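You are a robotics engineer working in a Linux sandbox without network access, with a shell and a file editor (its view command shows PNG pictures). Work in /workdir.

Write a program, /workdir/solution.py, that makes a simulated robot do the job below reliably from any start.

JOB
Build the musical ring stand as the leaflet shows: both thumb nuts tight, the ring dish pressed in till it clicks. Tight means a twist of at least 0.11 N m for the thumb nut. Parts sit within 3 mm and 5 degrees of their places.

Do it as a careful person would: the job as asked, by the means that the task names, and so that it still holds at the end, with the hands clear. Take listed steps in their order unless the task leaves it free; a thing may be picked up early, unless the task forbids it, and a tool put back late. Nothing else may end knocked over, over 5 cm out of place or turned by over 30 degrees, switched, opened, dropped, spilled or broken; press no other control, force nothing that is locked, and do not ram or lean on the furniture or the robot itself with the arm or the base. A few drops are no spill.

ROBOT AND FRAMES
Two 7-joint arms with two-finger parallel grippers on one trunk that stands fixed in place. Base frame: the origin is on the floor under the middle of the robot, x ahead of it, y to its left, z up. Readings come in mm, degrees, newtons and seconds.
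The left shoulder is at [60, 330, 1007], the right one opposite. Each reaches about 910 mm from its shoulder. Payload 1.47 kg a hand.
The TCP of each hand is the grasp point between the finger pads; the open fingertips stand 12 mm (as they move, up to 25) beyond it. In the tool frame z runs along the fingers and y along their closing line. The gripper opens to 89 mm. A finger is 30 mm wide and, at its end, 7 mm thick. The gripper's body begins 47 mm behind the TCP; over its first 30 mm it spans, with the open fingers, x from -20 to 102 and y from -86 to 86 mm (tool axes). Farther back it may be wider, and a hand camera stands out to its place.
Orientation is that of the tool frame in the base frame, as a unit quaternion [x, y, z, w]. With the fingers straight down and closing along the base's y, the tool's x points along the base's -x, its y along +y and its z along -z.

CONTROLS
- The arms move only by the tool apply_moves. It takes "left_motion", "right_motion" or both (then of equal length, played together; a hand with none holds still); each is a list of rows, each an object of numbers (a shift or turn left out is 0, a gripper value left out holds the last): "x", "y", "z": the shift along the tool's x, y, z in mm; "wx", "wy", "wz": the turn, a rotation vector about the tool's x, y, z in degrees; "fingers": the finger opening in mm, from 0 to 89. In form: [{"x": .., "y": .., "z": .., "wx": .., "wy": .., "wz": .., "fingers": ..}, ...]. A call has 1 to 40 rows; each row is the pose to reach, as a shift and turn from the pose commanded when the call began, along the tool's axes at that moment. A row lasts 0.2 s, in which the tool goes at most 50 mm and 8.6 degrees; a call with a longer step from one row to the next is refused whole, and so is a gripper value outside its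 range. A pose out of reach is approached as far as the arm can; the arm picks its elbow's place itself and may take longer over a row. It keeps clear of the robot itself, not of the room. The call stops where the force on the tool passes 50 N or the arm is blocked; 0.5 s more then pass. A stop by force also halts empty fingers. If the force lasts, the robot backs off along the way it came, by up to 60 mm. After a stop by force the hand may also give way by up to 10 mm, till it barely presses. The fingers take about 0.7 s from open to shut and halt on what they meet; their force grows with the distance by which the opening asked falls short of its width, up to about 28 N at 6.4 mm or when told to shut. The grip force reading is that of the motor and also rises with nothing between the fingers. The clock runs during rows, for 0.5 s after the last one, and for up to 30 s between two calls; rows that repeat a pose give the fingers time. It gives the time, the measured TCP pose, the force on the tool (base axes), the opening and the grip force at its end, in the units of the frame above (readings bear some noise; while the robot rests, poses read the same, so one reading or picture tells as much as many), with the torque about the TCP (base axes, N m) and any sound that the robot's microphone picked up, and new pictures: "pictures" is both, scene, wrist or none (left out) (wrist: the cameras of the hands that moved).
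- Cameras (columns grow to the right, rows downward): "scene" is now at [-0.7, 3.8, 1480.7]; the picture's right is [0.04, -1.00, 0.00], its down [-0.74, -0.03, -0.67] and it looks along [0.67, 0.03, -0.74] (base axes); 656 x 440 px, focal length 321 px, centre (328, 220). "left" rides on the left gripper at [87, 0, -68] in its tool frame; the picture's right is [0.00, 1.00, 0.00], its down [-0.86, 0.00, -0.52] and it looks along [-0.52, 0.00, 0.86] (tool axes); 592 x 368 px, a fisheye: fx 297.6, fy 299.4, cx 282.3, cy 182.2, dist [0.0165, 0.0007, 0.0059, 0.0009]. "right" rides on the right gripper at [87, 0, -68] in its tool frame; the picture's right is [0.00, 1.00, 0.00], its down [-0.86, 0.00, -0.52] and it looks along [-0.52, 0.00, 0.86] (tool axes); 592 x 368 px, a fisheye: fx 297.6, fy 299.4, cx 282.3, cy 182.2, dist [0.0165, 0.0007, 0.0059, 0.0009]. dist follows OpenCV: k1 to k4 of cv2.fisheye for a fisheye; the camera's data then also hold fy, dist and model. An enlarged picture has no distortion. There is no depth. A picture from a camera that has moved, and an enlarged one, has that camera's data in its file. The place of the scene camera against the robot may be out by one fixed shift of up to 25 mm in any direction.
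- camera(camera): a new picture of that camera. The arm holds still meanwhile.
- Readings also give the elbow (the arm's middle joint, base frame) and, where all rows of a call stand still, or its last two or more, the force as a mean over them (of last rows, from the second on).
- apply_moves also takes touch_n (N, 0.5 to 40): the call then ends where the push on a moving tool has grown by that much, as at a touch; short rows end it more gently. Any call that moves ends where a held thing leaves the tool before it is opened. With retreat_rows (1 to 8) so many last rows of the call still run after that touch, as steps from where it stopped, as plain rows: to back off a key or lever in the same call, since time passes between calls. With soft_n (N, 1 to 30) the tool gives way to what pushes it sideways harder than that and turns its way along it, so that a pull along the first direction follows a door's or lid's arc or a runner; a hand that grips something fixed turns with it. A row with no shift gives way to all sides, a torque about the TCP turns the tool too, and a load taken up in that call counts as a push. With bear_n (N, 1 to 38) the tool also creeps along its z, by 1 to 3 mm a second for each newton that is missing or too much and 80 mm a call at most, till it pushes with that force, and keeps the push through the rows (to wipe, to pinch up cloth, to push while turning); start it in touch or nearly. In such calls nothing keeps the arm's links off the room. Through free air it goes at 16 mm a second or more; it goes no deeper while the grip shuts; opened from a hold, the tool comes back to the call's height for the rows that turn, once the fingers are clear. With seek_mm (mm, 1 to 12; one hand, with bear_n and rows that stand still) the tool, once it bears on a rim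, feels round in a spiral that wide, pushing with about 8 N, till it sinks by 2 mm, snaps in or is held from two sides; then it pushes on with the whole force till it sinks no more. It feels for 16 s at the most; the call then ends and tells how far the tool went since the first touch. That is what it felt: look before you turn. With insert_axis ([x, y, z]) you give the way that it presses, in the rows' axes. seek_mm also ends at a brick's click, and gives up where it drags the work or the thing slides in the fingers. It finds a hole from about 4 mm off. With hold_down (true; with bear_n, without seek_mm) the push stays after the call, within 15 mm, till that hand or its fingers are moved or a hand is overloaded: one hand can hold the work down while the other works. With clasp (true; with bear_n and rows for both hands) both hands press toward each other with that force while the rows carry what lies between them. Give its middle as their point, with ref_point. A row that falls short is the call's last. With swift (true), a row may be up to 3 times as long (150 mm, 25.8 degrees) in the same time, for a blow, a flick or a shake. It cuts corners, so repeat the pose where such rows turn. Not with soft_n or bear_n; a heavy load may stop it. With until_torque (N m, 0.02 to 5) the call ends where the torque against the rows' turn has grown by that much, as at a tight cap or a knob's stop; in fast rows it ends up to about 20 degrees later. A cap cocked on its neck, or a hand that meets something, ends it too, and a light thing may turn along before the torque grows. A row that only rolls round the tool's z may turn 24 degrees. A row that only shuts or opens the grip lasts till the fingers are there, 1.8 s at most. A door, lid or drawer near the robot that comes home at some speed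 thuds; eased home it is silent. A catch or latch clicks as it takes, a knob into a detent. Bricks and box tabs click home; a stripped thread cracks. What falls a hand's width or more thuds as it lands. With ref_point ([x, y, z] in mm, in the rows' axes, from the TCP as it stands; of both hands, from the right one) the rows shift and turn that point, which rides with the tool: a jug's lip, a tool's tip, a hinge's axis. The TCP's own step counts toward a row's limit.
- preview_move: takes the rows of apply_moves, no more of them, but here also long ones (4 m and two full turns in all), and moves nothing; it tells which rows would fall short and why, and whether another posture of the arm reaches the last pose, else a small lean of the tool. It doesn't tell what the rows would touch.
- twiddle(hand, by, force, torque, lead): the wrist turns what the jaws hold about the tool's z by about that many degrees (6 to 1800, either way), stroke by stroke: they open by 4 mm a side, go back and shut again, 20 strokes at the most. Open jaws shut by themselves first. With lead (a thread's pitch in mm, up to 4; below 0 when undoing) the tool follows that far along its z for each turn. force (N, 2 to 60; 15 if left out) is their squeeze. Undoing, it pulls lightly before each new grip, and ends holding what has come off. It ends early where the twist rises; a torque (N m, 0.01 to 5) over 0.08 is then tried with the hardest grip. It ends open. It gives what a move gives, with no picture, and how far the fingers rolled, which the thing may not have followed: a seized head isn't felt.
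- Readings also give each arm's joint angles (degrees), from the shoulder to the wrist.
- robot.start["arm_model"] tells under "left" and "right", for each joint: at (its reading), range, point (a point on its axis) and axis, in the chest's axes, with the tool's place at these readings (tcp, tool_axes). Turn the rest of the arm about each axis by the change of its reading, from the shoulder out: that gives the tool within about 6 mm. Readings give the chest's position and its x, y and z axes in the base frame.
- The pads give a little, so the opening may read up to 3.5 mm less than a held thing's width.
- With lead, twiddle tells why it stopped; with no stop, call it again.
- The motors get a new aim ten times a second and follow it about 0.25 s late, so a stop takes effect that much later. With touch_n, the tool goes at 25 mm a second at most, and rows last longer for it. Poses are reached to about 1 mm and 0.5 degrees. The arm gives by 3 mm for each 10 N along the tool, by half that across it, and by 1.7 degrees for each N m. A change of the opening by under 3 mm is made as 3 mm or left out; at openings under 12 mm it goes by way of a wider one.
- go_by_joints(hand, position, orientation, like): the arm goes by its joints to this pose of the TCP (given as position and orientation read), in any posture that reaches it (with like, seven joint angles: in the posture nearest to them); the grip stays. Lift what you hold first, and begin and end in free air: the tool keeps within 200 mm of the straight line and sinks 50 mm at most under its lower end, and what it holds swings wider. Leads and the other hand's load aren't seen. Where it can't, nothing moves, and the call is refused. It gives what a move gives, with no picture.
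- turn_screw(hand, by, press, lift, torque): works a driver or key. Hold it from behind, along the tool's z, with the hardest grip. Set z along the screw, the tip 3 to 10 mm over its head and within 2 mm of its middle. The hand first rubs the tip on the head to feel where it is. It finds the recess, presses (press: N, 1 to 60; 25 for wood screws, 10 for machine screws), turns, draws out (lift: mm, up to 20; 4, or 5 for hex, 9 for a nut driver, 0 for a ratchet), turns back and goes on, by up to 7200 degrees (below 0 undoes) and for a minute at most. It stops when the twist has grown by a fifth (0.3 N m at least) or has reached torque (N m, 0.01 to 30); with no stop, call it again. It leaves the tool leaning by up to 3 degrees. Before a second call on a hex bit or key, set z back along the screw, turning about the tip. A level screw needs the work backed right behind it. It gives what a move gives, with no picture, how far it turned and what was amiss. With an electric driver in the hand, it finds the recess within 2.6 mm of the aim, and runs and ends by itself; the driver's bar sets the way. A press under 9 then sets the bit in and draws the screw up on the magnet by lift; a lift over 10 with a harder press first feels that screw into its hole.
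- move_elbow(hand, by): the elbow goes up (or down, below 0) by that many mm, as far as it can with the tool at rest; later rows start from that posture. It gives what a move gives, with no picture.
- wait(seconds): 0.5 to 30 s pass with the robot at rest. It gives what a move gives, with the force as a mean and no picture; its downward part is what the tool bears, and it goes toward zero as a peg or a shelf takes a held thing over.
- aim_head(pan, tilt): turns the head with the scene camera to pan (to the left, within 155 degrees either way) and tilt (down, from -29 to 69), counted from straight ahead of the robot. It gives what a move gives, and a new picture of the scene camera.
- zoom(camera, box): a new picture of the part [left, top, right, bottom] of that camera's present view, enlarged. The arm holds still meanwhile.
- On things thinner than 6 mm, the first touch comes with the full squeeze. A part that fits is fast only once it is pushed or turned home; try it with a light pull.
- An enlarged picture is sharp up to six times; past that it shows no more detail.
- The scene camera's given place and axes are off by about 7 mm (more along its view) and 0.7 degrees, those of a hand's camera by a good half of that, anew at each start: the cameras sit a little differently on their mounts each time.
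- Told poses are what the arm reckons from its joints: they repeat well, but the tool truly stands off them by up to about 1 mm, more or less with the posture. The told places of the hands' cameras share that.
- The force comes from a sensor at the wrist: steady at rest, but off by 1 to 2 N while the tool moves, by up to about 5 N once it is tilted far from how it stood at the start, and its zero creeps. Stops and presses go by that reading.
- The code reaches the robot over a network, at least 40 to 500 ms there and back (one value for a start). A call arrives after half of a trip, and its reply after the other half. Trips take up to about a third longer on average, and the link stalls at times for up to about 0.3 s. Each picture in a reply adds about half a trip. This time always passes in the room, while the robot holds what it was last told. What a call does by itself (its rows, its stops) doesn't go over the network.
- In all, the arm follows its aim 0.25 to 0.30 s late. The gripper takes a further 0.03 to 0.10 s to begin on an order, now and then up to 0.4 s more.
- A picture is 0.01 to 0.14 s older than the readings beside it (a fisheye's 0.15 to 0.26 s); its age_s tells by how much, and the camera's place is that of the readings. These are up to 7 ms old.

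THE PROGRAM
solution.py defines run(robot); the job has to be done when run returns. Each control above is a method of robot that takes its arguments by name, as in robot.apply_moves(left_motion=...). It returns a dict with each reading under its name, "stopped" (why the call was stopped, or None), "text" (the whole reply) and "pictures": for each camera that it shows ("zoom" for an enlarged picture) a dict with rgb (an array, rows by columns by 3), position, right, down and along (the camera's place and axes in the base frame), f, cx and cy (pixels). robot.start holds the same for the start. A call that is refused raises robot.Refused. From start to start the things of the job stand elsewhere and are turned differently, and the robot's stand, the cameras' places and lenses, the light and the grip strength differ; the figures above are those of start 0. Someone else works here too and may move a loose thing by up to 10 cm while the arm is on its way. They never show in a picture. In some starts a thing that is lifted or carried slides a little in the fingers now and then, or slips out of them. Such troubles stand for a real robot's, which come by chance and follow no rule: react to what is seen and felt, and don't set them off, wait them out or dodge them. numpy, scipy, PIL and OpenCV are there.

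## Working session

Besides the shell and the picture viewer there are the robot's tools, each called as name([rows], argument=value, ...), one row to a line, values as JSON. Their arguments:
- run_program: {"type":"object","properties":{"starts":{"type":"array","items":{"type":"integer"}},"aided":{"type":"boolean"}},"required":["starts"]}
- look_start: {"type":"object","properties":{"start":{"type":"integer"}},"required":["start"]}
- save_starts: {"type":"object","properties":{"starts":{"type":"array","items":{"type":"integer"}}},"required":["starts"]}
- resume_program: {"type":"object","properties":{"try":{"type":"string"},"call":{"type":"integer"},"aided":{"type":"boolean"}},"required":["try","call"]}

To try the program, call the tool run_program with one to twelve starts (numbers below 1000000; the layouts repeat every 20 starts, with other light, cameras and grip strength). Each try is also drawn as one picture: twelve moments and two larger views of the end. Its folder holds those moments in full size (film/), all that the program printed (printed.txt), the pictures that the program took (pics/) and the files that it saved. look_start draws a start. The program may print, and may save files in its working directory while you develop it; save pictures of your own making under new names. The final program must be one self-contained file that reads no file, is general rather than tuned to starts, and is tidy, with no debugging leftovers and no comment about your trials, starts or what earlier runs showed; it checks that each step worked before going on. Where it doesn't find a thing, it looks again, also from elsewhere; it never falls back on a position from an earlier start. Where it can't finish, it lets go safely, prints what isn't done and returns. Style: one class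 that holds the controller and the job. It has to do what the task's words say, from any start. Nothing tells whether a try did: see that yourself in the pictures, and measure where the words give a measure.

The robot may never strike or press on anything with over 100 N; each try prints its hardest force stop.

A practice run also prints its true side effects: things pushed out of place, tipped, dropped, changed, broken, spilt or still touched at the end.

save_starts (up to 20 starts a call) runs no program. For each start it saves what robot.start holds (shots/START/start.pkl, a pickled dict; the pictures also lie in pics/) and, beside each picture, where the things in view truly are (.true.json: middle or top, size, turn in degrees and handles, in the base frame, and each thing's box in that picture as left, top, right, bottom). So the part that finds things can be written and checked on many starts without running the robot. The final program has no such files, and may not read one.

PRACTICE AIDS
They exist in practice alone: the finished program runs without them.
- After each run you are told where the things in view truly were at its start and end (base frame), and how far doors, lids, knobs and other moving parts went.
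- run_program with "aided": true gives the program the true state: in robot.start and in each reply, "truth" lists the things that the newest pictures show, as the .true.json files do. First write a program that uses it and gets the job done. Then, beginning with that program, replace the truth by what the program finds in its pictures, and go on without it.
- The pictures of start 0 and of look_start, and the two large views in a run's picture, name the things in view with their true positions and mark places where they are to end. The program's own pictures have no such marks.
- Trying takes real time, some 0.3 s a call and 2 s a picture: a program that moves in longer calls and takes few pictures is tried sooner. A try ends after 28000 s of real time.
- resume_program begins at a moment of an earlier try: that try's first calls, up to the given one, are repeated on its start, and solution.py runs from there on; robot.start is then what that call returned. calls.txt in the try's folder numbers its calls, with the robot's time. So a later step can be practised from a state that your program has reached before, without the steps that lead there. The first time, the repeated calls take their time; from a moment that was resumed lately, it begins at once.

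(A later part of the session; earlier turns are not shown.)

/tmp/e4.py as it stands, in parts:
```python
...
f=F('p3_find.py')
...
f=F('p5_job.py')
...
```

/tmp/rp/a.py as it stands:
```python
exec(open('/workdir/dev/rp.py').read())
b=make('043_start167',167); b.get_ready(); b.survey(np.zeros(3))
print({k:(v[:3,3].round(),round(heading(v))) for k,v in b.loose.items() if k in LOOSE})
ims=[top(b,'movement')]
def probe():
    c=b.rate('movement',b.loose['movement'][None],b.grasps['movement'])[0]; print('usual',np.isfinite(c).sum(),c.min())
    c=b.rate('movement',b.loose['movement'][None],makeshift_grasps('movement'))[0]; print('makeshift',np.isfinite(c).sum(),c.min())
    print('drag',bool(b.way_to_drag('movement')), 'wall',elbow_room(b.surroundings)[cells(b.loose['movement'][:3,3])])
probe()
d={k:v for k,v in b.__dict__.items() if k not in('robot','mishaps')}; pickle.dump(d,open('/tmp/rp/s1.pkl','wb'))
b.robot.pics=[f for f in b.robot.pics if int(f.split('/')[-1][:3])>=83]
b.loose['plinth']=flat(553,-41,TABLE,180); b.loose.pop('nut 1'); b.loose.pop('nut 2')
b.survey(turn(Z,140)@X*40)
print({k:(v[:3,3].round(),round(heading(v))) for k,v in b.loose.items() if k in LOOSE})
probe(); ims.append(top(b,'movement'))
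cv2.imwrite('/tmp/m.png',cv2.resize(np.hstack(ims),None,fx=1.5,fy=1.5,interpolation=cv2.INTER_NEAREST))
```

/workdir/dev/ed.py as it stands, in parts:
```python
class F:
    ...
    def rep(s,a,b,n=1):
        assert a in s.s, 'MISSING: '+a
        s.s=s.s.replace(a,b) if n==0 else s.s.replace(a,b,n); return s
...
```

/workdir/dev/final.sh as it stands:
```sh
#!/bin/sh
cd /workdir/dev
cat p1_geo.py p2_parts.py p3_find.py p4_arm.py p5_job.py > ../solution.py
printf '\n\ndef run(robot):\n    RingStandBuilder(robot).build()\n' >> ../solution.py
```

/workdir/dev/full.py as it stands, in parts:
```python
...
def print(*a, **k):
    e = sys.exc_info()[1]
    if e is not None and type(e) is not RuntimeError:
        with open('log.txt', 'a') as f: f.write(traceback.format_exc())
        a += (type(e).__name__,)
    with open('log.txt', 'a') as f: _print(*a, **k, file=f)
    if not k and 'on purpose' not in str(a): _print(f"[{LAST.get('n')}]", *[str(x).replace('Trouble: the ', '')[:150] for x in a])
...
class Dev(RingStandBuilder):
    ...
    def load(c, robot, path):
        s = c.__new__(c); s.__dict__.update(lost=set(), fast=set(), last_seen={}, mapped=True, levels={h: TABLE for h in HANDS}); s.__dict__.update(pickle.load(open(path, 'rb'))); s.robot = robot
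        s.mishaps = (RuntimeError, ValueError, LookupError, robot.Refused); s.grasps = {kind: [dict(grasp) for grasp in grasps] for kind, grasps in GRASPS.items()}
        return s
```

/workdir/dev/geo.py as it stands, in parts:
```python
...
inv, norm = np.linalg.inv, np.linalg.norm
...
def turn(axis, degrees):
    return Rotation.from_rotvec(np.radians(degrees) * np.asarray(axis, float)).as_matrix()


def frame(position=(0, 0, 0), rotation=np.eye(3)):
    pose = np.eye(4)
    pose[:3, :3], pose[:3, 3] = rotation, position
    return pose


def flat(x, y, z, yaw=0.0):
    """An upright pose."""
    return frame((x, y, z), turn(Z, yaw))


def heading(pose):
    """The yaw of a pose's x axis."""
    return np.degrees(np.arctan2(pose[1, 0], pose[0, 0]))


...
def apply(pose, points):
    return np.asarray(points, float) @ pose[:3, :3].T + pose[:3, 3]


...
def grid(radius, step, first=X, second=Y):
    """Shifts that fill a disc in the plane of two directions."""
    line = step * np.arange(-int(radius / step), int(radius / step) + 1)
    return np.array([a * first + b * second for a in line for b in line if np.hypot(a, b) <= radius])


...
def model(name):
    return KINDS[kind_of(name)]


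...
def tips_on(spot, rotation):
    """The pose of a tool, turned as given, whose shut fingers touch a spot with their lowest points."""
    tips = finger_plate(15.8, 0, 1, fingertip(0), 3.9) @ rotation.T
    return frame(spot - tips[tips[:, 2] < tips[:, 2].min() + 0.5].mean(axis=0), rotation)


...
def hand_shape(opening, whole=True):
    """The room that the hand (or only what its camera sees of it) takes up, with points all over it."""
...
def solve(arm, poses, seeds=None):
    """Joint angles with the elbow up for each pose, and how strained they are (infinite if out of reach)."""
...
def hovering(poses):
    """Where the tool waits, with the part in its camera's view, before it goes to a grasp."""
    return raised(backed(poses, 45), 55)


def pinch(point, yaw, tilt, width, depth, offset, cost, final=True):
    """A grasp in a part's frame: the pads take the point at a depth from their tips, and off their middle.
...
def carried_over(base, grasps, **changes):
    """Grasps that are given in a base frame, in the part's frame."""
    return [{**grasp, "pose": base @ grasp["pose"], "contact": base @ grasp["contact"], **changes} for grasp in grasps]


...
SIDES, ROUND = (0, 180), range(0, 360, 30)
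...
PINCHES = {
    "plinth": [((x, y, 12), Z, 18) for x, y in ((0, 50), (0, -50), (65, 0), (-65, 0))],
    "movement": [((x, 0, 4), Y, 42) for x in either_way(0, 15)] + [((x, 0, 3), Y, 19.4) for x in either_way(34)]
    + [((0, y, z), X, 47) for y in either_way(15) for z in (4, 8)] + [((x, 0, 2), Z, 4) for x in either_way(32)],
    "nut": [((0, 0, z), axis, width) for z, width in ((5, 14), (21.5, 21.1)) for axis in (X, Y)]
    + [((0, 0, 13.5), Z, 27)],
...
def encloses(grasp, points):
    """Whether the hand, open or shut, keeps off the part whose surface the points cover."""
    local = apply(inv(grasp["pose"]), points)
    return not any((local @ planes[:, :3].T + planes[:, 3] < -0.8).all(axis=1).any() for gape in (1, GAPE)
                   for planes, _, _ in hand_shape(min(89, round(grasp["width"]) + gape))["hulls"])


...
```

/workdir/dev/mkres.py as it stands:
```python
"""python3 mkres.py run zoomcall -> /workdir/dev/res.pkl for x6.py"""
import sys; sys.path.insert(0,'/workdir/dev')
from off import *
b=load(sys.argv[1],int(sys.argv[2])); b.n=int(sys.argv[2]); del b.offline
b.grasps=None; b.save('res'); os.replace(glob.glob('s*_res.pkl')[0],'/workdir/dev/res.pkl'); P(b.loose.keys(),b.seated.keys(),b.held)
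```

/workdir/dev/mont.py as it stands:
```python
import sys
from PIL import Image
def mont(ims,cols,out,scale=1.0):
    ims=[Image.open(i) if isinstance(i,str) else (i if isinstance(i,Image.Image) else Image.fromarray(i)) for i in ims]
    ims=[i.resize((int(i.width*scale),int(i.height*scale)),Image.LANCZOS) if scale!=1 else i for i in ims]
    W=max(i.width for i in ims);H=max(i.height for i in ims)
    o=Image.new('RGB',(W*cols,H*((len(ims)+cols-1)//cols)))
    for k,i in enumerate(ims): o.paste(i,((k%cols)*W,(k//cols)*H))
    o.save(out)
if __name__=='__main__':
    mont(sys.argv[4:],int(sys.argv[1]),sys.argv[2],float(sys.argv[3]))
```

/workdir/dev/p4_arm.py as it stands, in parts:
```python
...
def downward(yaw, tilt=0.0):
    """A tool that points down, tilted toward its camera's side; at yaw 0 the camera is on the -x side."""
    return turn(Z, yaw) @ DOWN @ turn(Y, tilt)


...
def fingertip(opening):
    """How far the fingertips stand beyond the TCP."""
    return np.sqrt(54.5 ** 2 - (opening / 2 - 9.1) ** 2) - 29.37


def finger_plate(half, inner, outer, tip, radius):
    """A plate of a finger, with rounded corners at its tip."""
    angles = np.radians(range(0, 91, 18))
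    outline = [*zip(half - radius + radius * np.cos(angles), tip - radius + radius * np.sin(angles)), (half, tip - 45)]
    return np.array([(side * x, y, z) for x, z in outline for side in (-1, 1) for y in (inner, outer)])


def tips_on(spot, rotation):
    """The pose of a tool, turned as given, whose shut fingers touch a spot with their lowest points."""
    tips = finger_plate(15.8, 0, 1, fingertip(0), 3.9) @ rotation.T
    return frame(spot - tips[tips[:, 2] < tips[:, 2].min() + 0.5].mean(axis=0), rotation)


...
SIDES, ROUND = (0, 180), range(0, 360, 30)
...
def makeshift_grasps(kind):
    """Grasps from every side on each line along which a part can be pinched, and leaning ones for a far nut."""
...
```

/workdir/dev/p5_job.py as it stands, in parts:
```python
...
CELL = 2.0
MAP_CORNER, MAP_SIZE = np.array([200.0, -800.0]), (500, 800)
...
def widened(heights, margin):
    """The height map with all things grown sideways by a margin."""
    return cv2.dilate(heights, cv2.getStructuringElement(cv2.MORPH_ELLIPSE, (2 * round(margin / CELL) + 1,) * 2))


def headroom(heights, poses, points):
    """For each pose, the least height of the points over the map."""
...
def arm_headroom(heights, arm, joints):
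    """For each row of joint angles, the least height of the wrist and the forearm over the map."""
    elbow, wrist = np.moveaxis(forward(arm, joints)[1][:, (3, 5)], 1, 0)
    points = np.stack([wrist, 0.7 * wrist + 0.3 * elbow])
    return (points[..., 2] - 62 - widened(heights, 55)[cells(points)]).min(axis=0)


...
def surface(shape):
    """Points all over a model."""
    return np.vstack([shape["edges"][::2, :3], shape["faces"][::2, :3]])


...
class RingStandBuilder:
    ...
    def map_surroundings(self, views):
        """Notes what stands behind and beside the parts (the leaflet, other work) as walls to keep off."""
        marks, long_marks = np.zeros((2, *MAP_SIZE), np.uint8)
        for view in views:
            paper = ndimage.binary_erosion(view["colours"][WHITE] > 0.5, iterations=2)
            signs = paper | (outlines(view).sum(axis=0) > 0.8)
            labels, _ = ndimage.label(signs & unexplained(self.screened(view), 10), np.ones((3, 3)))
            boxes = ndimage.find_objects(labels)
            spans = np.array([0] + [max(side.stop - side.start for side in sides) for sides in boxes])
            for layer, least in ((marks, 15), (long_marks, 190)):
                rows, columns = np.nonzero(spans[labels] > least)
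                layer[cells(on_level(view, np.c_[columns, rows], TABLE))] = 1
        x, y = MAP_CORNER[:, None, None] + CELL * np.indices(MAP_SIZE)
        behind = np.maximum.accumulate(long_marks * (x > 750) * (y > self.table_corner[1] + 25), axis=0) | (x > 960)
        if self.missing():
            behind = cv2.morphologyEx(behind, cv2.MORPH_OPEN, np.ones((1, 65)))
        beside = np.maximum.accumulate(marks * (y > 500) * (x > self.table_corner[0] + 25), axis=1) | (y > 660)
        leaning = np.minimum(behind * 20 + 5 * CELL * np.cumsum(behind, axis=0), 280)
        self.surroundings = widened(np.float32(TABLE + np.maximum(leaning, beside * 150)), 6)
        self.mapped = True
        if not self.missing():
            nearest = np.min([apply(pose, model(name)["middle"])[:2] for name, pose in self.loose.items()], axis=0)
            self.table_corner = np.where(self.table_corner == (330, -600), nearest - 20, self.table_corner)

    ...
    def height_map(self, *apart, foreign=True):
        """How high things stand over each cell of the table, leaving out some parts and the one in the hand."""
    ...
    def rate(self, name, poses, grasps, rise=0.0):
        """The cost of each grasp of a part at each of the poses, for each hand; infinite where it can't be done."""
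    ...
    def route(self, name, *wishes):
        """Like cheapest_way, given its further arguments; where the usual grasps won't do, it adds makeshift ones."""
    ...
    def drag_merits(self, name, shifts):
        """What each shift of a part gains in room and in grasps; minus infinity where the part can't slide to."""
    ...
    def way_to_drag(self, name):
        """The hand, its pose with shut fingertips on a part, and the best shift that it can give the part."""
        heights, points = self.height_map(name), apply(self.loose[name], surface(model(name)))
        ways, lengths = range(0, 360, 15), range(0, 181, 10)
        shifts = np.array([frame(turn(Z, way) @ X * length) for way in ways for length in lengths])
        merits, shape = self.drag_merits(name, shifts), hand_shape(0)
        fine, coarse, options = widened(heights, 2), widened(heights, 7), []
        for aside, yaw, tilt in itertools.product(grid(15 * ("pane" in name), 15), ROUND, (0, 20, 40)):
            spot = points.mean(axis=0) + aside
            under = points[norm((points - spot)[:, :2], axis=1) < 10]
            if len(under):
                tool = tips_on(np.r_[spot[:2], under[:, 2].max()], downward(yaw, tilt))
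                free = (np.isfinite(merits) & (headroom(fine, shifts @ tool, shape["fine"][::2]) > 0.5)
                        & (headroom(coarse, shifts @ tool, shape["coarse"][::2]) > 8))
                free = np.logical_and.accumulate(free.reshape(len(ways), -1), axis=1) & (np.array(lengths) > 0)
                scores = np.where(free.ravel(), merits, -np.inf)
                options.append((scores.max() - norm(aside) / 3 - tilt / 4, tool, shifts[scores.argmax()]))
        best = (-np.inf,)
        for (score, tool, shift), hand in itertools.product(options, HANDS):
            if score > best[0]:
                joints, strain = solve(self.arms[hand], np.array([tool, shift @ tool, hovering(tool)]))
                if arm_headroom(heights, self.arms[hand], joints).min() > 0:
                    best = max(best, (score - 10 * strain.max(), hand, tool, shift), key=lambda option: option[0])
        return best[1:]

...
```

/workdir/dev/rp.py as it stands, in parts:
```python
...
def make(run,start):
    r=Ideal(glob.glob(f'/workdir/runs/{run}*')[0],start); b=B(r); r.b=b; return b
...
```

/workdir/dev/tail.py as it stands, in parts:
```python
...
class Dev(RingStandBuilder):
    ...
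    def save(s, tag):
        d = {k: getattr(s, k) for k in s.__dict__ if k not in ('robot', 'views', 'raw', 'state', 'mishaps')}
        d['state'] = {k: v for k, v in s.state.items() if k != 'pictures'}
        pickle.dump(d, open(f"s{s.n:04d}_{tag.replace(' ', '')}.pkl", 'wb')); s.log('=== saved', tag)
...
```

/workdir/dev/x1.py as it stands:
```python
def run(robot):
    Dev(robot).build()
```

```bash
cd /workdir; ls -d runs/*start7 runs/*start27 runs/*start107 runs/*start127 2>/dev/null; grep -h "movement" runs/*start107/log.txt runs/*start127/log.txt | cut -c1-230 | head -24; ls dev/lay | tr '\n' ' '
```

```text
runs/006_start7
runs/025_start7
runs/027_start7
runs/028_start7
runs/029_start107
runs/032_start27
runs/033_start27
runs/035_start127
[27 55s] survey 50s [] [ 464. -468.] {'plinth': [592.0, -171.0], 'cover': [769.0, 77.0], 'pane holder': [584.0, 162.0], 'pillar holder': [753.0, -240.0], 'movement': [840.0, -185.0], 'nut 1': [599.0, -26.0], 'nut 2': [583.0, -361.
[62 157s] route movement None
Trouble: found no way to handle the movement.
[74 192s] survey 51s [] [ 464. -468.] {'plinth': [556.0, -29.0], 'cover': [769.0, 77.0], 'pane holder': [584.0, 162.0], 'pillar holder': [752.0, -240.0], 'movement': [839.0, -184.0], 'nut 1': [710.0, -55.0], 'nut 2': [583.0, -361.
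[74 192s] route movement right pick [ 856. -180.  769.   15.   23.] place [ 558. -162.  769.   90.   22.] w 47 False 6.4s
[76 197s]   look movement True 0.81 [1.01 0.01]
[84 216s]   gauge movement 1 share 0.74 mono inhand [-0.79  0.12  0.24  0.41 -0.64  0.11]
[91 228s]   look movement True 0.83 [1.07 0.16]
[91 228s] route movement right pick [ 558. -178.  765.    0.    0.] place [556. -29. 787.   1.   0.] w 42 True 0.4s
[94 237s]   look movement True 0.82 [0.82 0.11]
[102 251s]   gauge movement 2 share 0.64 plinth 0.93 [ 2.88 -1.09  1.05 -0.16] inhand [-0.52  0.1  -0.96  0.01 -0.2  -0.24]
[105 256s]   gauge movement 2 share 0.64 plinth 0.96 [ 2.82 -0.92  1.21 -0.18] inhand [ 0.06  0.02 -0.13 -0.31  0.06  0.1 ]
[113 272s]   inspect movement 0.77 [ 0.42  0.18  0.17 -0.11  0.05 -0.28]
[113 272s] === saved movement
[27 52s] survey 25s [] [ 464. -468.] {'plinth': [591.0, -171.0], 'cover': [767.0, 75.0], 'pane holder': [585.0, 162.0], 'pillar holder': [751.0, -239.0], 'movement': [838.0, -184.0], 'nut 1': [597.0, -26.0], 'nut 2': [582.0, -361.
[61 149s] route movement right pick [ 854. -180.  769.   15.   22.] place [ 560. -176.  769.   90.   22.] w 47 set_down 3.7s
[64 160s]   look movement True 0.78 [1.1  0.04]
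[72 176s]   gauge movement 1 share 0.68 mono inhand [-1.04  0.06 -0.4   0.53 -0.29  0.09]
[79 186s]   look movement True 0.80 [0.53 0.25]
[79 186s] route movement right pick [ 560. -193.  765.    0.    0.] place [556. -41. 787.   1.   0.] w 42 None 0.4s
[82 194s]   look movement True 0.87 [0.9  0.04]
[90 206s]   gauge movement 2 share 0.70 plinth 0.96 [ 0.71  0.51  0.05 -0.01] inhand [-0.43  0.1  -0.53 -0.08 -0.37 -0.29]
[93 210s]   gauge movement 2 share 0.68 plinth 0.93 [ 0.65  0.47  0.3  -0.02] inhand [-0.02 -0.06  0.    0.09 -0.07  0.08]
[101 222s]   inspect movement 0.80 [ 0.48  0.14  0.11 -0.24  0.04 -0.14]
0.pkl 0p.pkl 1.pkl 10.pkl 10p.pkl 11.pkl 11p.pkl 12.pkl 12p.pkl 13.pkl 13p.pkl 14.pkl 14p.pkl 15.pkl 15p.pkl 17.pkl 17p.pkl 18.pkl 18p.pkl 1p.pkl 2.pkl 2p.pkl 3.pkl 3p.pkl 4.pkl 4p.pkl 5.pkl 5p.pkl 6.pkl 6p.pkl 7.pkl 7p.pkl 8.pkl 8p.pkl 9.pkl 9p.pkl 
```

```bash
cat > /tmp/rp/c.py <<'EOF'
exec(open('/workdir/dev/rp.py').read())
import time
b=make('043_start167',167); b.__dict__.update(pickle.load(open('/tmp/rp/s1.pkl','rb')))
name='movement'; rng=np.random.default_rng(0); pts=surface(model(name))
for point,axis,width in PINCHES[name]:
    base=frame(point,Rotation.align_vectors([axis],[Y])[0].as_matrix())
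    par=[(yaw,rng.uniform(0,360),rng.uniform(3,8),rng.uniform(-11,11)) for yaw in SIDES for _ in range(2000)]
    G=carried_over(base,[pinch((0,0,0),y,t,width,d,o,0,False) for y,t,d,o in par]); t0=time.time()
    c=b.rate(name,b.loose[name][None],G)[0].min(axis=1); ks=[k for k in np.nonzero(np.isfinite(c))[0] if encloses(G[k],pts)]
    print(point,axis,len(ks),round(time.time()-t0,1))
    for k in ks[:6]: print('   ',np.round(par[k],1),(b.loose[name]@G[k]['pose'])[:3,2:].T.round(2).tolist(),c[k].round(2))
EOF
cd /tmp/rp; export OPENBLAS_NUM_THREADS=1; python3 c.py
```

```text
(-15, 0, 4) [0. 1. 0.] 0 0.5
(0, 0, 4) [0. 1. 0.] 0 0.5
(15, 0, 4) [0. 1. 0.] 0 0.5
(-34, 0, 3) [0. 1. 0.] 0 0.5
(34, 0, 3) [0. 1. 0.] 0 0.4
(0, -15, 4) [1. 0. 0.] 0 0.5
(0, -15, 8) [1. 0. 0.] 0 0.5
(0, 15, 4) [1. 0. 0.] 0 0.4
(0, 15, 8) [1. 0. 0.] 0 0.5
(-32, 0, 2) [0. 0. 1.] 0 0.4
(32, 0, 2) [0. 0. 1.] 0 0.4
```

```bash
cd /workdir; python3 - <<'EOF'
import json
d=json.load(open('/workdir/shots/167/pics/000_scene.true.json'))
for k,v in d.items():
    print(k,[ (t.get('name'),t.get('centre')) for t in v] if isinstance(v,list) and v and isinstance(v[0],dict) else v)
EOF
cd runs/043_start167/pics; ls *_zoom.png | wc -l; python3 /workdir/dev/mont.py 2 /tmp/m.png 1 000_scene.png 000_left.png 024_zoom.png 031_zoom.png
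```

```text
time_s 0.0
things [('wooden plinth', [591.0, -170.0, 757.0]), ('music movement', [837.0, -183.0, 749.0]), ('pillar', [744.0, -129.0, 803.0]), ('pillar', [747.0, -175.0, 803.0]), ('pillar', [750.0, -221.0, 803.0]), ('pillar', [752.0, -267.0, 803.0]), ('long pane', [564.0, 208.0, 774.0]), ('long pane', [608.0, 206.0, 774.0]), ('short pane', [582.0, 120.0, 774.0]), ('short pane', [580.0, 80.0, 774.0]), ('wooden cover', [766.0, 77.0, 751.0]), ('thumb nut', [586.0, -19.0, 750.0]), ('thumb nut', [595.0, -360.0, 750.0]), ('ring dish', [749.0, -403.0, 773.0]), ('pane holder', [584.0, 162.0, 749.0]), ('pillar holder', [751.0, -239.0, 757.0])]
161
```

View /tmp/m.png

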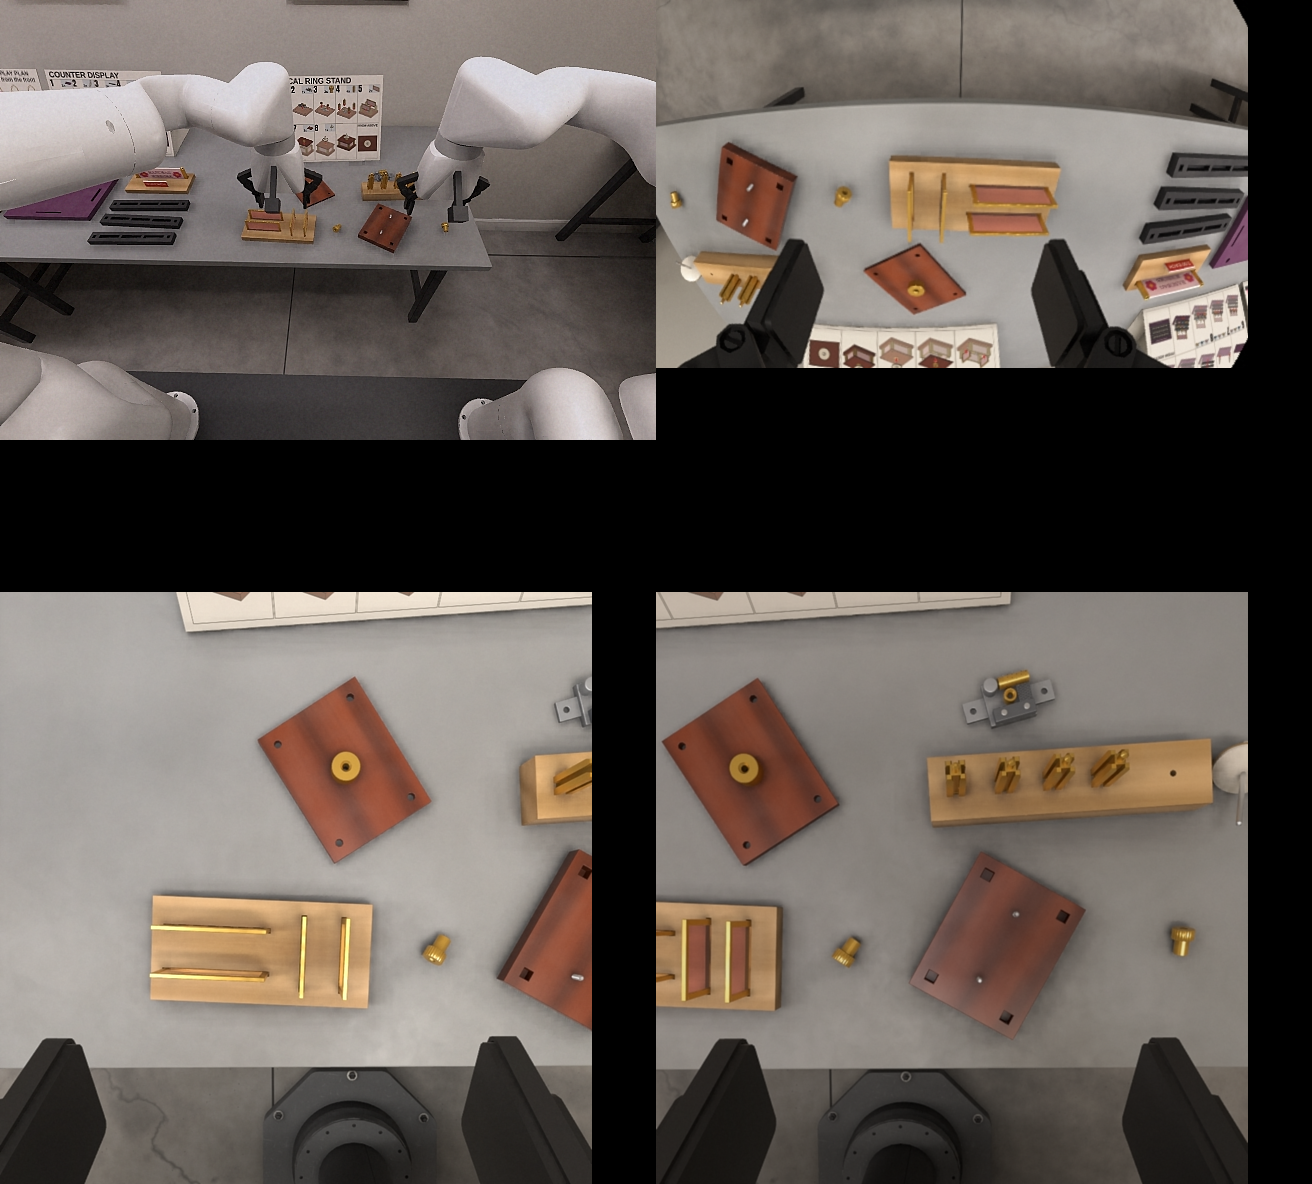

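```bash
cd /workdir; cat > /tmp/rp/lean.py <<'EOF'
import json,glob,cv2,numpy as np,sys
from scipy.optimize import least_squares
from scipy import ndimage
ims=[]
for run in sorted(glob.glob('/workdir/runs/04[23]_start*'))+sorted(glob.glob('/workdir/runs/037_start*')):
    c=json.load(open(run+'/pics/000_scene.json')); im=cv2.imread(sorted(glob.glob(run+'/film/11*'))[0])
    R=np.array([c['right'],c['down'],c['along']]); p=np.array(c['position']); k=im.shape[1]/656
    def proj(P): l=(P-p)@R.T; return k*(np.array([c['cx'],c['cy']])+c['f']*l[...,:2]/l[...,2:])-0.5
    g=cv2.resize(im,None,fx=4,fy=4,interpolation=cv2.INTER_CUBIC).astype(float)
    seed=((proj(np.array([950.,0,850]))+0.5)*4).astype(int)
    v=g.mean(2); win=v[max(0,seed[1]-100):seed[1]+100,seed[0]-150:seed[0]+150]; th=np.percentile(win,90)*0.9
    m=ndimage.binary_fill_holes(ndimage.binary_closing(v>th,iterations=5)); m=ndimage.binary_opening(m,iterations=12,structure=np.ones((3,3))); lab,_=ndimage.label(m)
    l=lab[seed[1],seed[0]]
    if not l: continue
    cn=cv2.convexHull(max(cv2.findContours(np.uint8(lab==l),0,1)[0],key=len))[:,0]
    q=np.array([cn[(cn@d).argmax()] for d in ((-1,1),(1,1),(1,-1),(-1,-1))]); px=(q+0.5)/4-0.5
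    def cor(a):
        x,y,yaw,w,h,lean=a; u=np.array([-np.sin(yaw),np.cos(yaw),0]); n=np.array([np.cos(yaw),np.sin(yaw),0]); up=n*np.sin(lean)+np.array([0,0,np.cos(lean)]); o=np.array([x,y,740])
        return np.array([o+u*w/2,o-u*w/2,o-u*w/2+up*h,o+u*w/2+up*h])
    r=least_squares(lambda a:(proj(cor(a))-px).ravel(),[920,0,0,400,280,.2]); a=r.x
    print(run[-8:],a[[0,1,3,4]].round(),np.degrees(a[[2,5]]).round(1),round(np.abs(r.fun).max(),1))
    cv2.polylines(im,[px.round().astype(np.int32)],True,(0,0,255),1); ims.append(im[:220,150:520])
cv2.imwrite('/tmp/m.png',np.vstack([np.hstack(ims[i:i+3]) for i in range(0,len(ims)//3*3,3)]))
EOF
python3 /tmp/rp/lean.py
```

```text
start154 [ 918. -164.  395.  273.] [-5.7 29.2] 0.8
start155 [918. 192. 404. 285.] [ 5.6 29.4] 0.3
start157 [950. -44. 412. 275.] [ 7.3 27.1] 1.5
start159 [982. -70. 407. 284.] [ 2.6 29.3] 0.3
start160 [960. 175. 404. 281.] [-1.5 30.4] 0.2
start163 [967.  54. 400. 282.] [ 1.  27.9] 0.3
start165 [1030.  -68.  402.  277.] [-6.4 28.8] 1.0
start167 [993.  31. 401. 281.] [ 4.2 28.2] 0.6
start168 [949. 157. 396. 274.] [-5.8 30.3] 0.8
start170 [1087.    4.  418.  294.] [-2.1 29.5] 0.3
start141 [878. 194. 404. 279.] [ 2.6 29.5] 0.5
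start142 [ 969. -126.  408.  282.] [ 6.9 28.5] 0.2
start144 [905.  25. 395. 274.] [ 6.9 28.3] 0.5
start146 [834. -13. 400. 274.] [ 2.5 28.6] 0.6
start149 [ 973. -126.  428.  245.] [14.9 21.5] 5.0
start151 [924. 163. 396. 275.] [-1.1 28.9] 0.3
```

View /tmp/m.png

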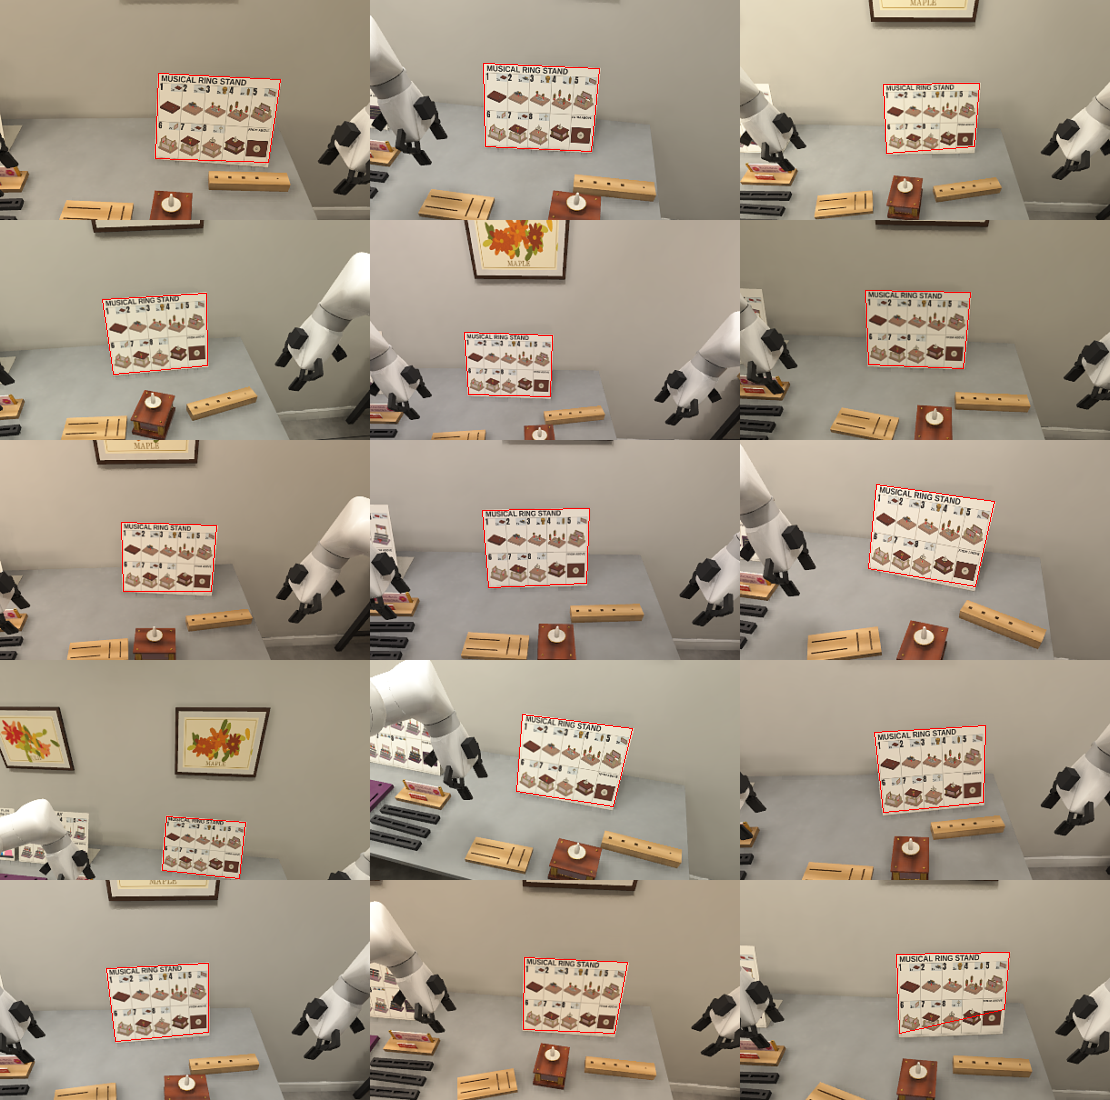

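```bash
cd /workdir; cat > /tmp/rp/lean2.py <<'EOF'
import json,glob,cv2,numpy as np
run='/workdir/runs/043_start167'
c=json.load(open(run+'/pics/000_scene.json')); print(c); im=cv2.imread(run+'/pics/000_scene.png'); f=cv2.imread(run+'/film/00_0s.png'); print(im.shape,f.shape)
R=np.array([c['right'],c['down'],c['along']]); p=np.array(c['position'])
def proj(P): l=(np.array(P)-p)@R.T; return np.array([c['cx'],c['cy']])+c['f']*l[...,:2]/l[...,2:]
print(proj([[586,-19,750],[595,-360,750],[837,-183,749],[932,-175,740]]))
cv2.imwrite('/tmp/m.png',np.vstack([cv2.resize(x[50:270,230:520],None,fx=3,fy=3,interpolation=cv2.INTER_CUBIC) for x in (im,cv2.resize(f,im.shape[1::-1]))]))
EOF
python3 /tmp/rp/lean2.py
```

```text
{'position': [-3.4, 2.1, 1477.2], 'right': [0.0216, -0.9998, 0.0], 'down': [-0.7631, -0.0165, -0.6461], 'along': [0.646, 0.014, -0.7632], 'f': 301.4, 'cx': 328.0, 'cy': 220.0, 'age_s': 0.045}
(440, 656, 3) (400, 640, 3)
[[338.89885907 226.57953772]
 [448.67412504 226.17270132]
 [383.88076522 173.86752018]
 [379.06142188 159.28186916]]
```

View /tmp/m.png

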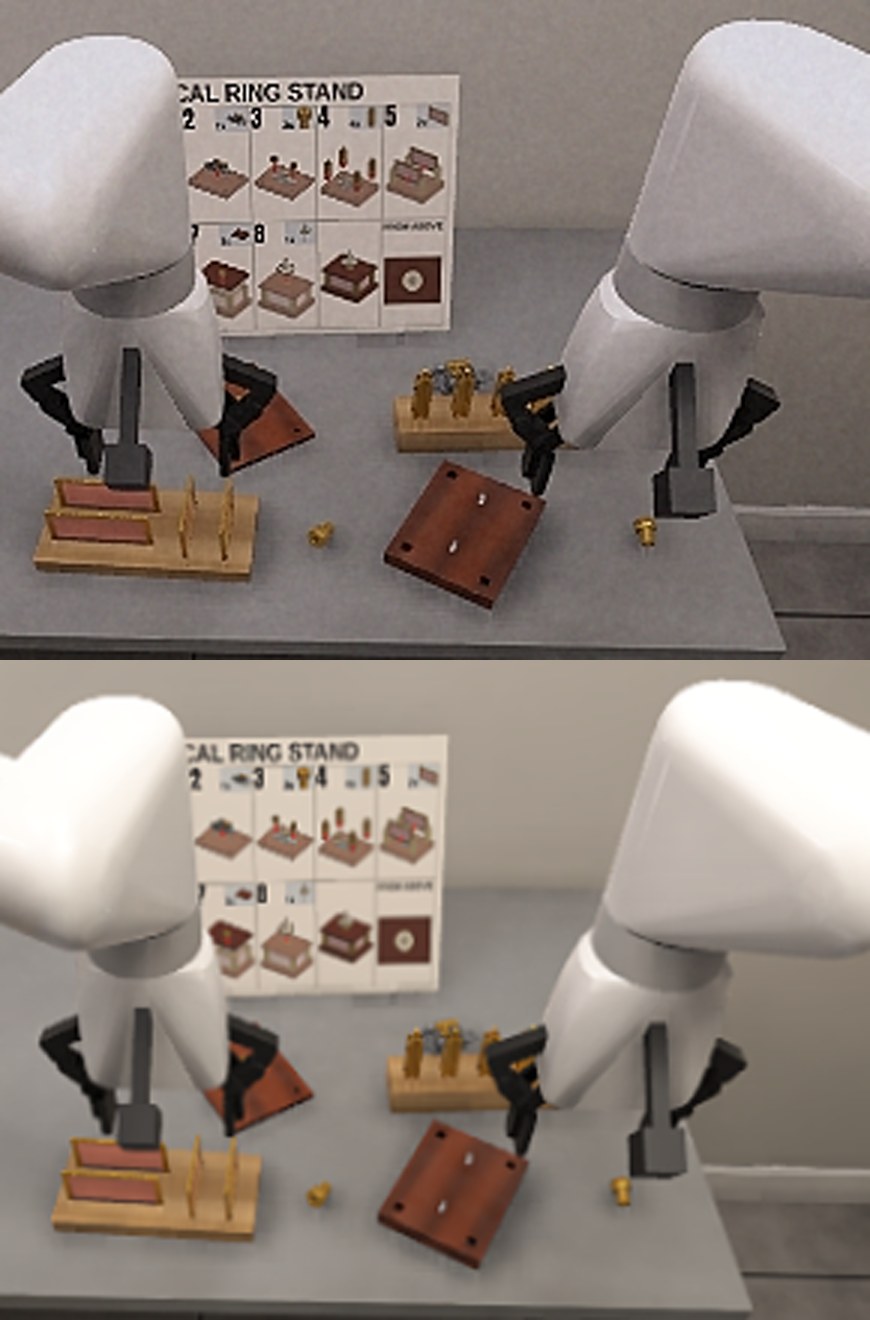

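```bash
cd /workdir; sed -i "s|k=im.shape\[1\]/656|k=400/440|; s|return k\*(np.array(\[c\['cx'\],c\['cy'\]\])+c\['f'\]\*l\[...,:2\]/l\[...,2:\])-0.5|return np.array([320,200])+k*c['f']*l[...,:2]/l[...,2:]-0.5|" /tmp/rp/lean.py; python3 /tmp/rp/lean.py
```

```text
start152 [839. 200. 417. 289.] [ 3.1 30.7] 0.2
start153 [842. 190. 415. 287.] [ 2.1 30.6] 0.3
start154 [ 857. -168.  409.  284.] [-5.7 31.3] 0.7
start155 [856. 182. 419. 297.] [ 5.8 30.9] 0.3
start157 [873. -51. 424. 286.] [ 7.3 28.9] 1.5
start159 [911. -62. 420. 294.] [ 2.5 30.7] 0.4
start160 [866. 175. 411. 287.] [-1.3 31.7] 0.3
start163 [898.  49. 413. 293.] [ 1.  29.6] 0.3
start165 [950. -62. 413. 287.] [-6.2 30.3] 1.0
start167 [925.  29. 415. 292.] [ 4.1 29.9] 0.6
start168 [895. 146. 410. 286.] [-5.4 31.2] 0.9
start170 [954. -12. 410. 293.] [-1.6 30.9] 0.2
start141 [822. 173. 417. 291.] [ 2.9 30.5] 0.6
start142 [ 903. -127.  422.  293.] [ 6.8 30.1] 0.1
start144 [832.  26. 407. 285.] [ 6.6 30.2] 0.5
start146 [766. -25. 414. 287.] [ 2.6 31. ] 0.5
start149 [ 911. -136.  444.  255.] [14.7 23.1] 4.9
start151 [860. 136. 406. 282.] [-0.2 30.5] 0.6
```

```bash
cd /workdir/dev; mkdir -p bak11; cp p*.py bak11/; grep -n "mapped" p5_job.py tail.py mc.py off.py x*.py mkres.py | cut -c1-170; cat ed.py; sed -n 90,200p tail.py | grep -n "def save" -A22
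```

```text
p5_job.py:98:        self.mapped = False
p5_job.py:346:            if name == "movement" and not self.mapped and set(LARGE) <= set(self.loose):
p5_job.py:482:        self.mapped = True
tail.py:145:        s = c.__new__(c); s.__dict__.update(lost=set(), fast=set(), last_seen={}, mapped=True, levels={h: TABLE for h in HANDS}); s.__dict__.update(pickle.loa
class F:
    def __init__(s,p): s.p='/workdir/dev/'+p; s.s=open(s.p).read()
    def rep(s,a,b,n=1):
        assert a in s.s, 'MISSING: '+a
        s.s=s.s.replace(a,b) if n==0 else s.s.replace(a,b,n); return s
    def between(s,a,b,new):
        i=s.s.index(a); j=s.s.index(b,i); s.s=s.s[:i]+new+s.s[j:]; return s
    def save(s): open(s.p,'w').write(s.s)
50:    def save(s, tag):
51-        d = {k: getattr(s, k) for k in s.__dict__ if k not in ('robot', 'views', 'raw', 'state', 'mishaps')}
52-        d['state'] = {k: v for k, v in s.state.items() if k != 'pictures'}
53-        pickle.dump(d, open(f"s{s.n:04d}_{tag.replace(' ', '')}.pkl", 'wb')); s.log('=== saved', tag)
54-    @classmethod
55-    def load(c, robot, path):
56-        s = c.__new__(c); s.__dict__.update(lost=set(), fast=set(), last_seen={}, mapped=True, levels={h: TABLE for h in HANDS}); s.__dict__.update(pickle.load(open(path, 'rb'))); s.robot = robot
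57-        s.mishaps = (RuntimeError, ValueError, LookupError, robot.Refused); s.grasps = {kind: [dict(grasp) for grasp in grasps] for kind, grasps in GRASPS.items()}
58-        return s
```

```bash
cd /workdir/dev; python3 - <<'EOF'
from ed import F
f=F('p5_job.py')
f.rep("        self.mapped = False\n","        self.backdrop = np.zeros(MAP_SIZE, np.uint8)  # the cells at and behind the leaflet's foot\n")
f.rep("not self.mapped and","not self.backdrop.any() and")
f.rep('''        """Notes what stands behind and beside the parts (the leaflet, other work) as walls to keep off."""
''','''        """Notes what stands behind and beside the parts (the leaning leaflet, other work) as walls to keep off.

        Not all views reach far back, so what was noted there before is kept.
        """
''')
f.rep("axis=0) | (x > 960)","axis=0) | (x > 950)")
f.rep('''np.ones((1, 65)))
''','''np.ones((1, 65)))
        self.backdrop = behind | self.backdrop & (x > 880)
''')
f.rep("np.minimum(behind * 20 + 5 * CELL * np.cumsum(behind, axis=0), 280)","np.minimum(self.backdrop * 20 + 2.5 * CELL * np.cumsum(self.backdrop, axis=0), 280)")
f.rep("        self.mapped = True\n","")
f.save()
F('tail.py').rep("mapped=True,","backdrop=np.pad(np.ones((1,MAP_SIZE[1]),np.uint8),((MAP_SIZE[0]-1,0),(0,0))),").save()
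EOF
sh mk.sh x1.py; sh final.sh; cd /tmp/rp; export OPENBLAS_NUM_THREADS=1; sed -i "s/^probe()$/probe(); print(b.route('movement',flat(553,-41,761)[None],0,38,True,None)[:2])/" a.py; python3 a.py
```

```text
{'plinth': (array([ 593., -170.,  741.]), 151), 'cover': (array([769.,  77., 741.]), -148), 'pane holder': (array([586., 162., 740.]), -93), 'pillar holder': (array([ 753., -239.,  740.]), -86), 'movement': (array([ 840., -183.,  740.]), -74), 'nut 1': (array([599., -26., 747.]), 146), 'nut 2': (array([ 584., -361.,  747.]), -1), 'dish': (array([ 706., -384.,  804.]), 156)}
usual 0 inf
makeshift 1 1.883047050686956
drag False wall 76.94153624668537
('right', {'pose': array([[-0.  ,  1.  , -0.  , -0.  ],
       [ 0.92,  0.  ,  0.38, 17.28],
       [ 0.38,  0.  , -0.92, 28.64],
       [ 0.  ,  0.  ,  0.  ,  1.  ]]), 'width': 47, 'contact': array([[-0.  ,  1.  , -0.  ,  0.  ],
       [ 0.92,  0.  ,  0.38, 15.  ],
       [ 0.38,  0.  , -0.92,  8.  ],
       [ 0.  ,  0.  ,  0.  ,  1.  ]]), 'cost': np.float64(3.064971726372719), 'final': False, 'dive': 0})
{'plinth': (array([553., -41., 740.]), 180), 'cover': (array([769.,  77., 741.]), -148), 'pane holder': (array([586., 162., 740.]), -93), 'pillar holder': (array([ 753., -239.,  740.]), -86), 'movement': (array([ 840., -183.,  740.]), -74), 'dish': (array([ 706., -384.,  804.]), 156), 'nut 1': (array([709., -53., 740.]), 152), 'nut 2': (array([ 584., -361.,  747.]), -1)}
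usual 0 inf
makeshift 1 1.883047050686956
drag False wall 76.94153624668537
```

View /tmp/m.png

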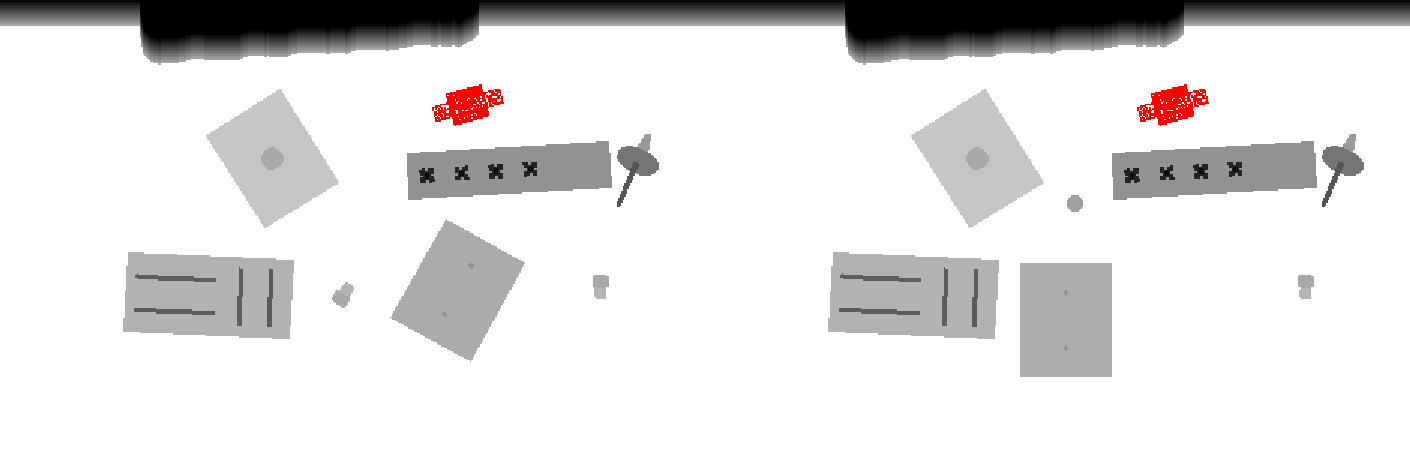

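```bash
cd /workdir/dev; python3 - <<'EOF'
from ed import F
f=F('p5_job.py')
f.rep('''        for aside, yaw, tilt in itertools.product(grid(15 * ("pane" in name), 15), ROUND, (0, 20, 40)):
''','''        leans = np.array([0 * Y, 20 * Y, 40 * Y, 20 * X, -20 * X])
        for aside, yaw, lean in itertools.product(grid(15 * ("pane" in name), 15), ROUND, leans):
''')
f.rep("under[:, 2].max()], downward(yaw, tilt))","under[:, 2].max()], downward(yaw) @ turn(lean, 1))")
f.rep("norm(aside) / 3 - tilt / 4,","norm(aside) / 3 - norm(lean * (2, 1, 0)) / 4,")
f.save()
F('p4_arm.py').rep("tips = finger_plate(15.8, 0, 1, fingertip(0), 3.9) @ rotation.T","tips = finger_plate(15.8, -7, 7, fingertip(0), 3.9) @ rotation.T").save()
EOF
sh mk.sh x1.py; sh final.sh; cat > /tmp/rp/d.py <<'EOF'
exec(open('/workdir/dev/rp.py').read())
import copy,time
d=pickle.load(open('/tmp/rp/s1.pkl','rb')); b=make('043_start167',167); rng=np.random.default_rng(int(sys.argv[1])); name='movement'
for i in range(12):
    b.__dict__.update(copy.deepcopy(d))
    if i: b.loose[name]=frame(np.r_[rng.normal(size=2)*2.5,0])@b.loose[name]@flat(0,0,0,rng.normal()*1.5)
    if i>5: b.loose[name]=frame(np.r_[rng.uniform(-15,30),rng.uniform(-70,70),0])@b.loose[name]@flat(0,0,0,rng.uniform(0,360))
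    if headroom(widened(b.height_map(name),3),b.loose[name][None],surface(model(name)))[0]<-0.5: continue
    t0=time.time(); n=np.isfinite(b.rate(name,b.loose[name][None],makeshift_grasps(name))).sum(); w=b.way_to_drag(name)
    s=''
    if w:
        s=(w[0],w[1][:3,2].round(2),w[1][:3,0].round(2),w[2][:2,3].round()); p=b.loose[name]; b.loose[name]=w[2]@p
        s+=(b.route(name,flat(553,-41,761)[None],0,38,True,None) is not None,); b.loose[name]=p
    print(b.loose[name][:2,3].round(),round(heading(b.loose[name])),n,s,round(time.time()-t0),flush=True)
EOF
cd /tmp/rp; export OPENBLAS_NUM_THREADS=1; (python3 d.py 1 > d1.txt & python3 d.py 2 > d2.txt; wait); cat d1.txt d2.txt
```

```text
[ 840. -183.] -74 1  8
[ 841. -181.] -74 1  7
[ 837. -181.] -74 1  7
[ 839. -182.] -74 1  7
[ 841. -183.] -74 1  7
[ 838. -184.] -75 1  6
[ 836. -216.] -165 0  6
[ 868. -149.] 122 1  6
[ 854. -187.] -51 3  7
[ 837. -139.] 108 0  6
[ 862. -158.] -152 0  6
[ 840. -183.] -74 1  8
[ 841. -185.] -75 1  7
[ 834. -179.] -73 0  6
[ 839. -181.] -74 1  7
[ 839. -181.] -75 1  7
[ 839. -185.] -74 1  7
[ 843. -226.] 49 0  7
[ 840. -123.] 96 0  7
[ 830. -134.] 168 0  6
[ 850. -170.] -124 0  7
[ 861. -183.] 178 0  6
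```

```bash
cat > /tmp/rp/e.py <<'EOF'
exec(open('/workdir/dev/rp.py').read())
d=pickle.load(open('/tmp/rp/s1.pkl','rb')); b=make('043_start167',167); name='movement'; b.__dict__.update(d); self=b
heights, points = self.height_map(name), apply(self.loose[name], surface(model(name)))
ways, lengths = range(0, 360, 15), range(0, 181, 10)
shifts = np.array([frame(turn(Z, way) @ X * length) for way in ways for length in lengths])
merits, shape = self.drag_merits(name, shifts), hand_shape(0)
print(merits.reshape(24,-1)[[5,6,7,17,18,19]].round())
fine, coarse = widened(heights, 2), widened(heights, 7)
spot=points.mean(0); under=points[norm((points - spot)[:, :2], axis=1) < 10]; print(spot,under[:,2].max())
for yaw,lean in itertools.product(ROUND,np.array([20*Y,40*Y,20*X,-20*X,15*Y,15*X,-15*X])):
    tool=tips_on(np.r_[spot[:2], under[:, 2].max()], downward(yaw) @ turn(lean, 1))
    j,s=solve(b.arms['right'],np.array([tool,hovering(tool)]))
    if np.isfinite(s[0]): print(yaw,lean,s.round(2),headroom(fine,tool[None],shape['fine']).round(),headroom(coarse,tool[None],shape['coarse']).round(),arm_headroom(heights,b.arms['right'],j).round())
EOF
cd /tmp/rp; export OPENBLAS_NUM_THREADS=1; python3 e.py
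```

```text
[[ -4.  -2.  -1.  -0.  -1.  -2.  -4.  -5.  -6.  -8.  -9. -10. -11. -12. -14. -15. -16. -18. -inf]
 [ -4.  -2.  -1.   0.  -1.  -2.  -4.  -5.  -6.  -8.  -9. -10. -11. -12. -14. -15. -16. -18. -19.]
 [ -4.  -2.  -1.  -0.  -1.  -2.  -4.  -5.  -6.  -8.  -9. -10. -11. -12. -14. -15. -16. -inf -inf]
 [ -4.  -2.  -1.  -0.  -1.  -2.  -4.  -5.  -6.  -8.  -9. -10. -11. -inf -inf -inf -inf -inf -inf]
 [ -4.  -2.  -1.   0.  -1.  -2.  -4.  -5.  -6.  -8.  -9. -10. -11. -12. -14. -15. -16. -18. -19.]
 [ -4.  -2.  -1.  -0.  -1.  -3.  -4.  -5.  -6.  -8.  -9. -10. -11. -12. -14. -15. -16. -18. -19.]]
[ 842.6  -182.74  748.56] 759.3222261956566
90 [20.  0.  0.] [0.07 0.01] [19.] [11.] [155. 252.]
120 [20.  0.  0.] [0.11 0.03] [19.] [35.] [ 89. 254.]
150 [ 0. 40.  0.] [0. 0.] [19.] [-21.] [130. 218.]
180 [ 0. 20.  0.] [0.15 0.04] [19.] [13.] [101. 254.]
180 [ 0. 40.  0.] [0. 0.] [19.] [-30.] [101. 189.]
210 [ 0. 20.  0.] [0.32 0.06] [19.] [27.] [ 91. 256.]
210 [ 0. 40.  0.] [0. 0.] [19.] [-30.] [113. 201.]
240 [ 0. 40.  0.] [0.03 0.  ] [19.] [-12.] [134. 222.]
270 [-20.  -0.  -0.] [0.07 0.01] [19.] [12.] [155. 252.]
300 [-20.  -0.  -0.] [0.11 0.03] [19.] [18.] [ 89. 254.]
```

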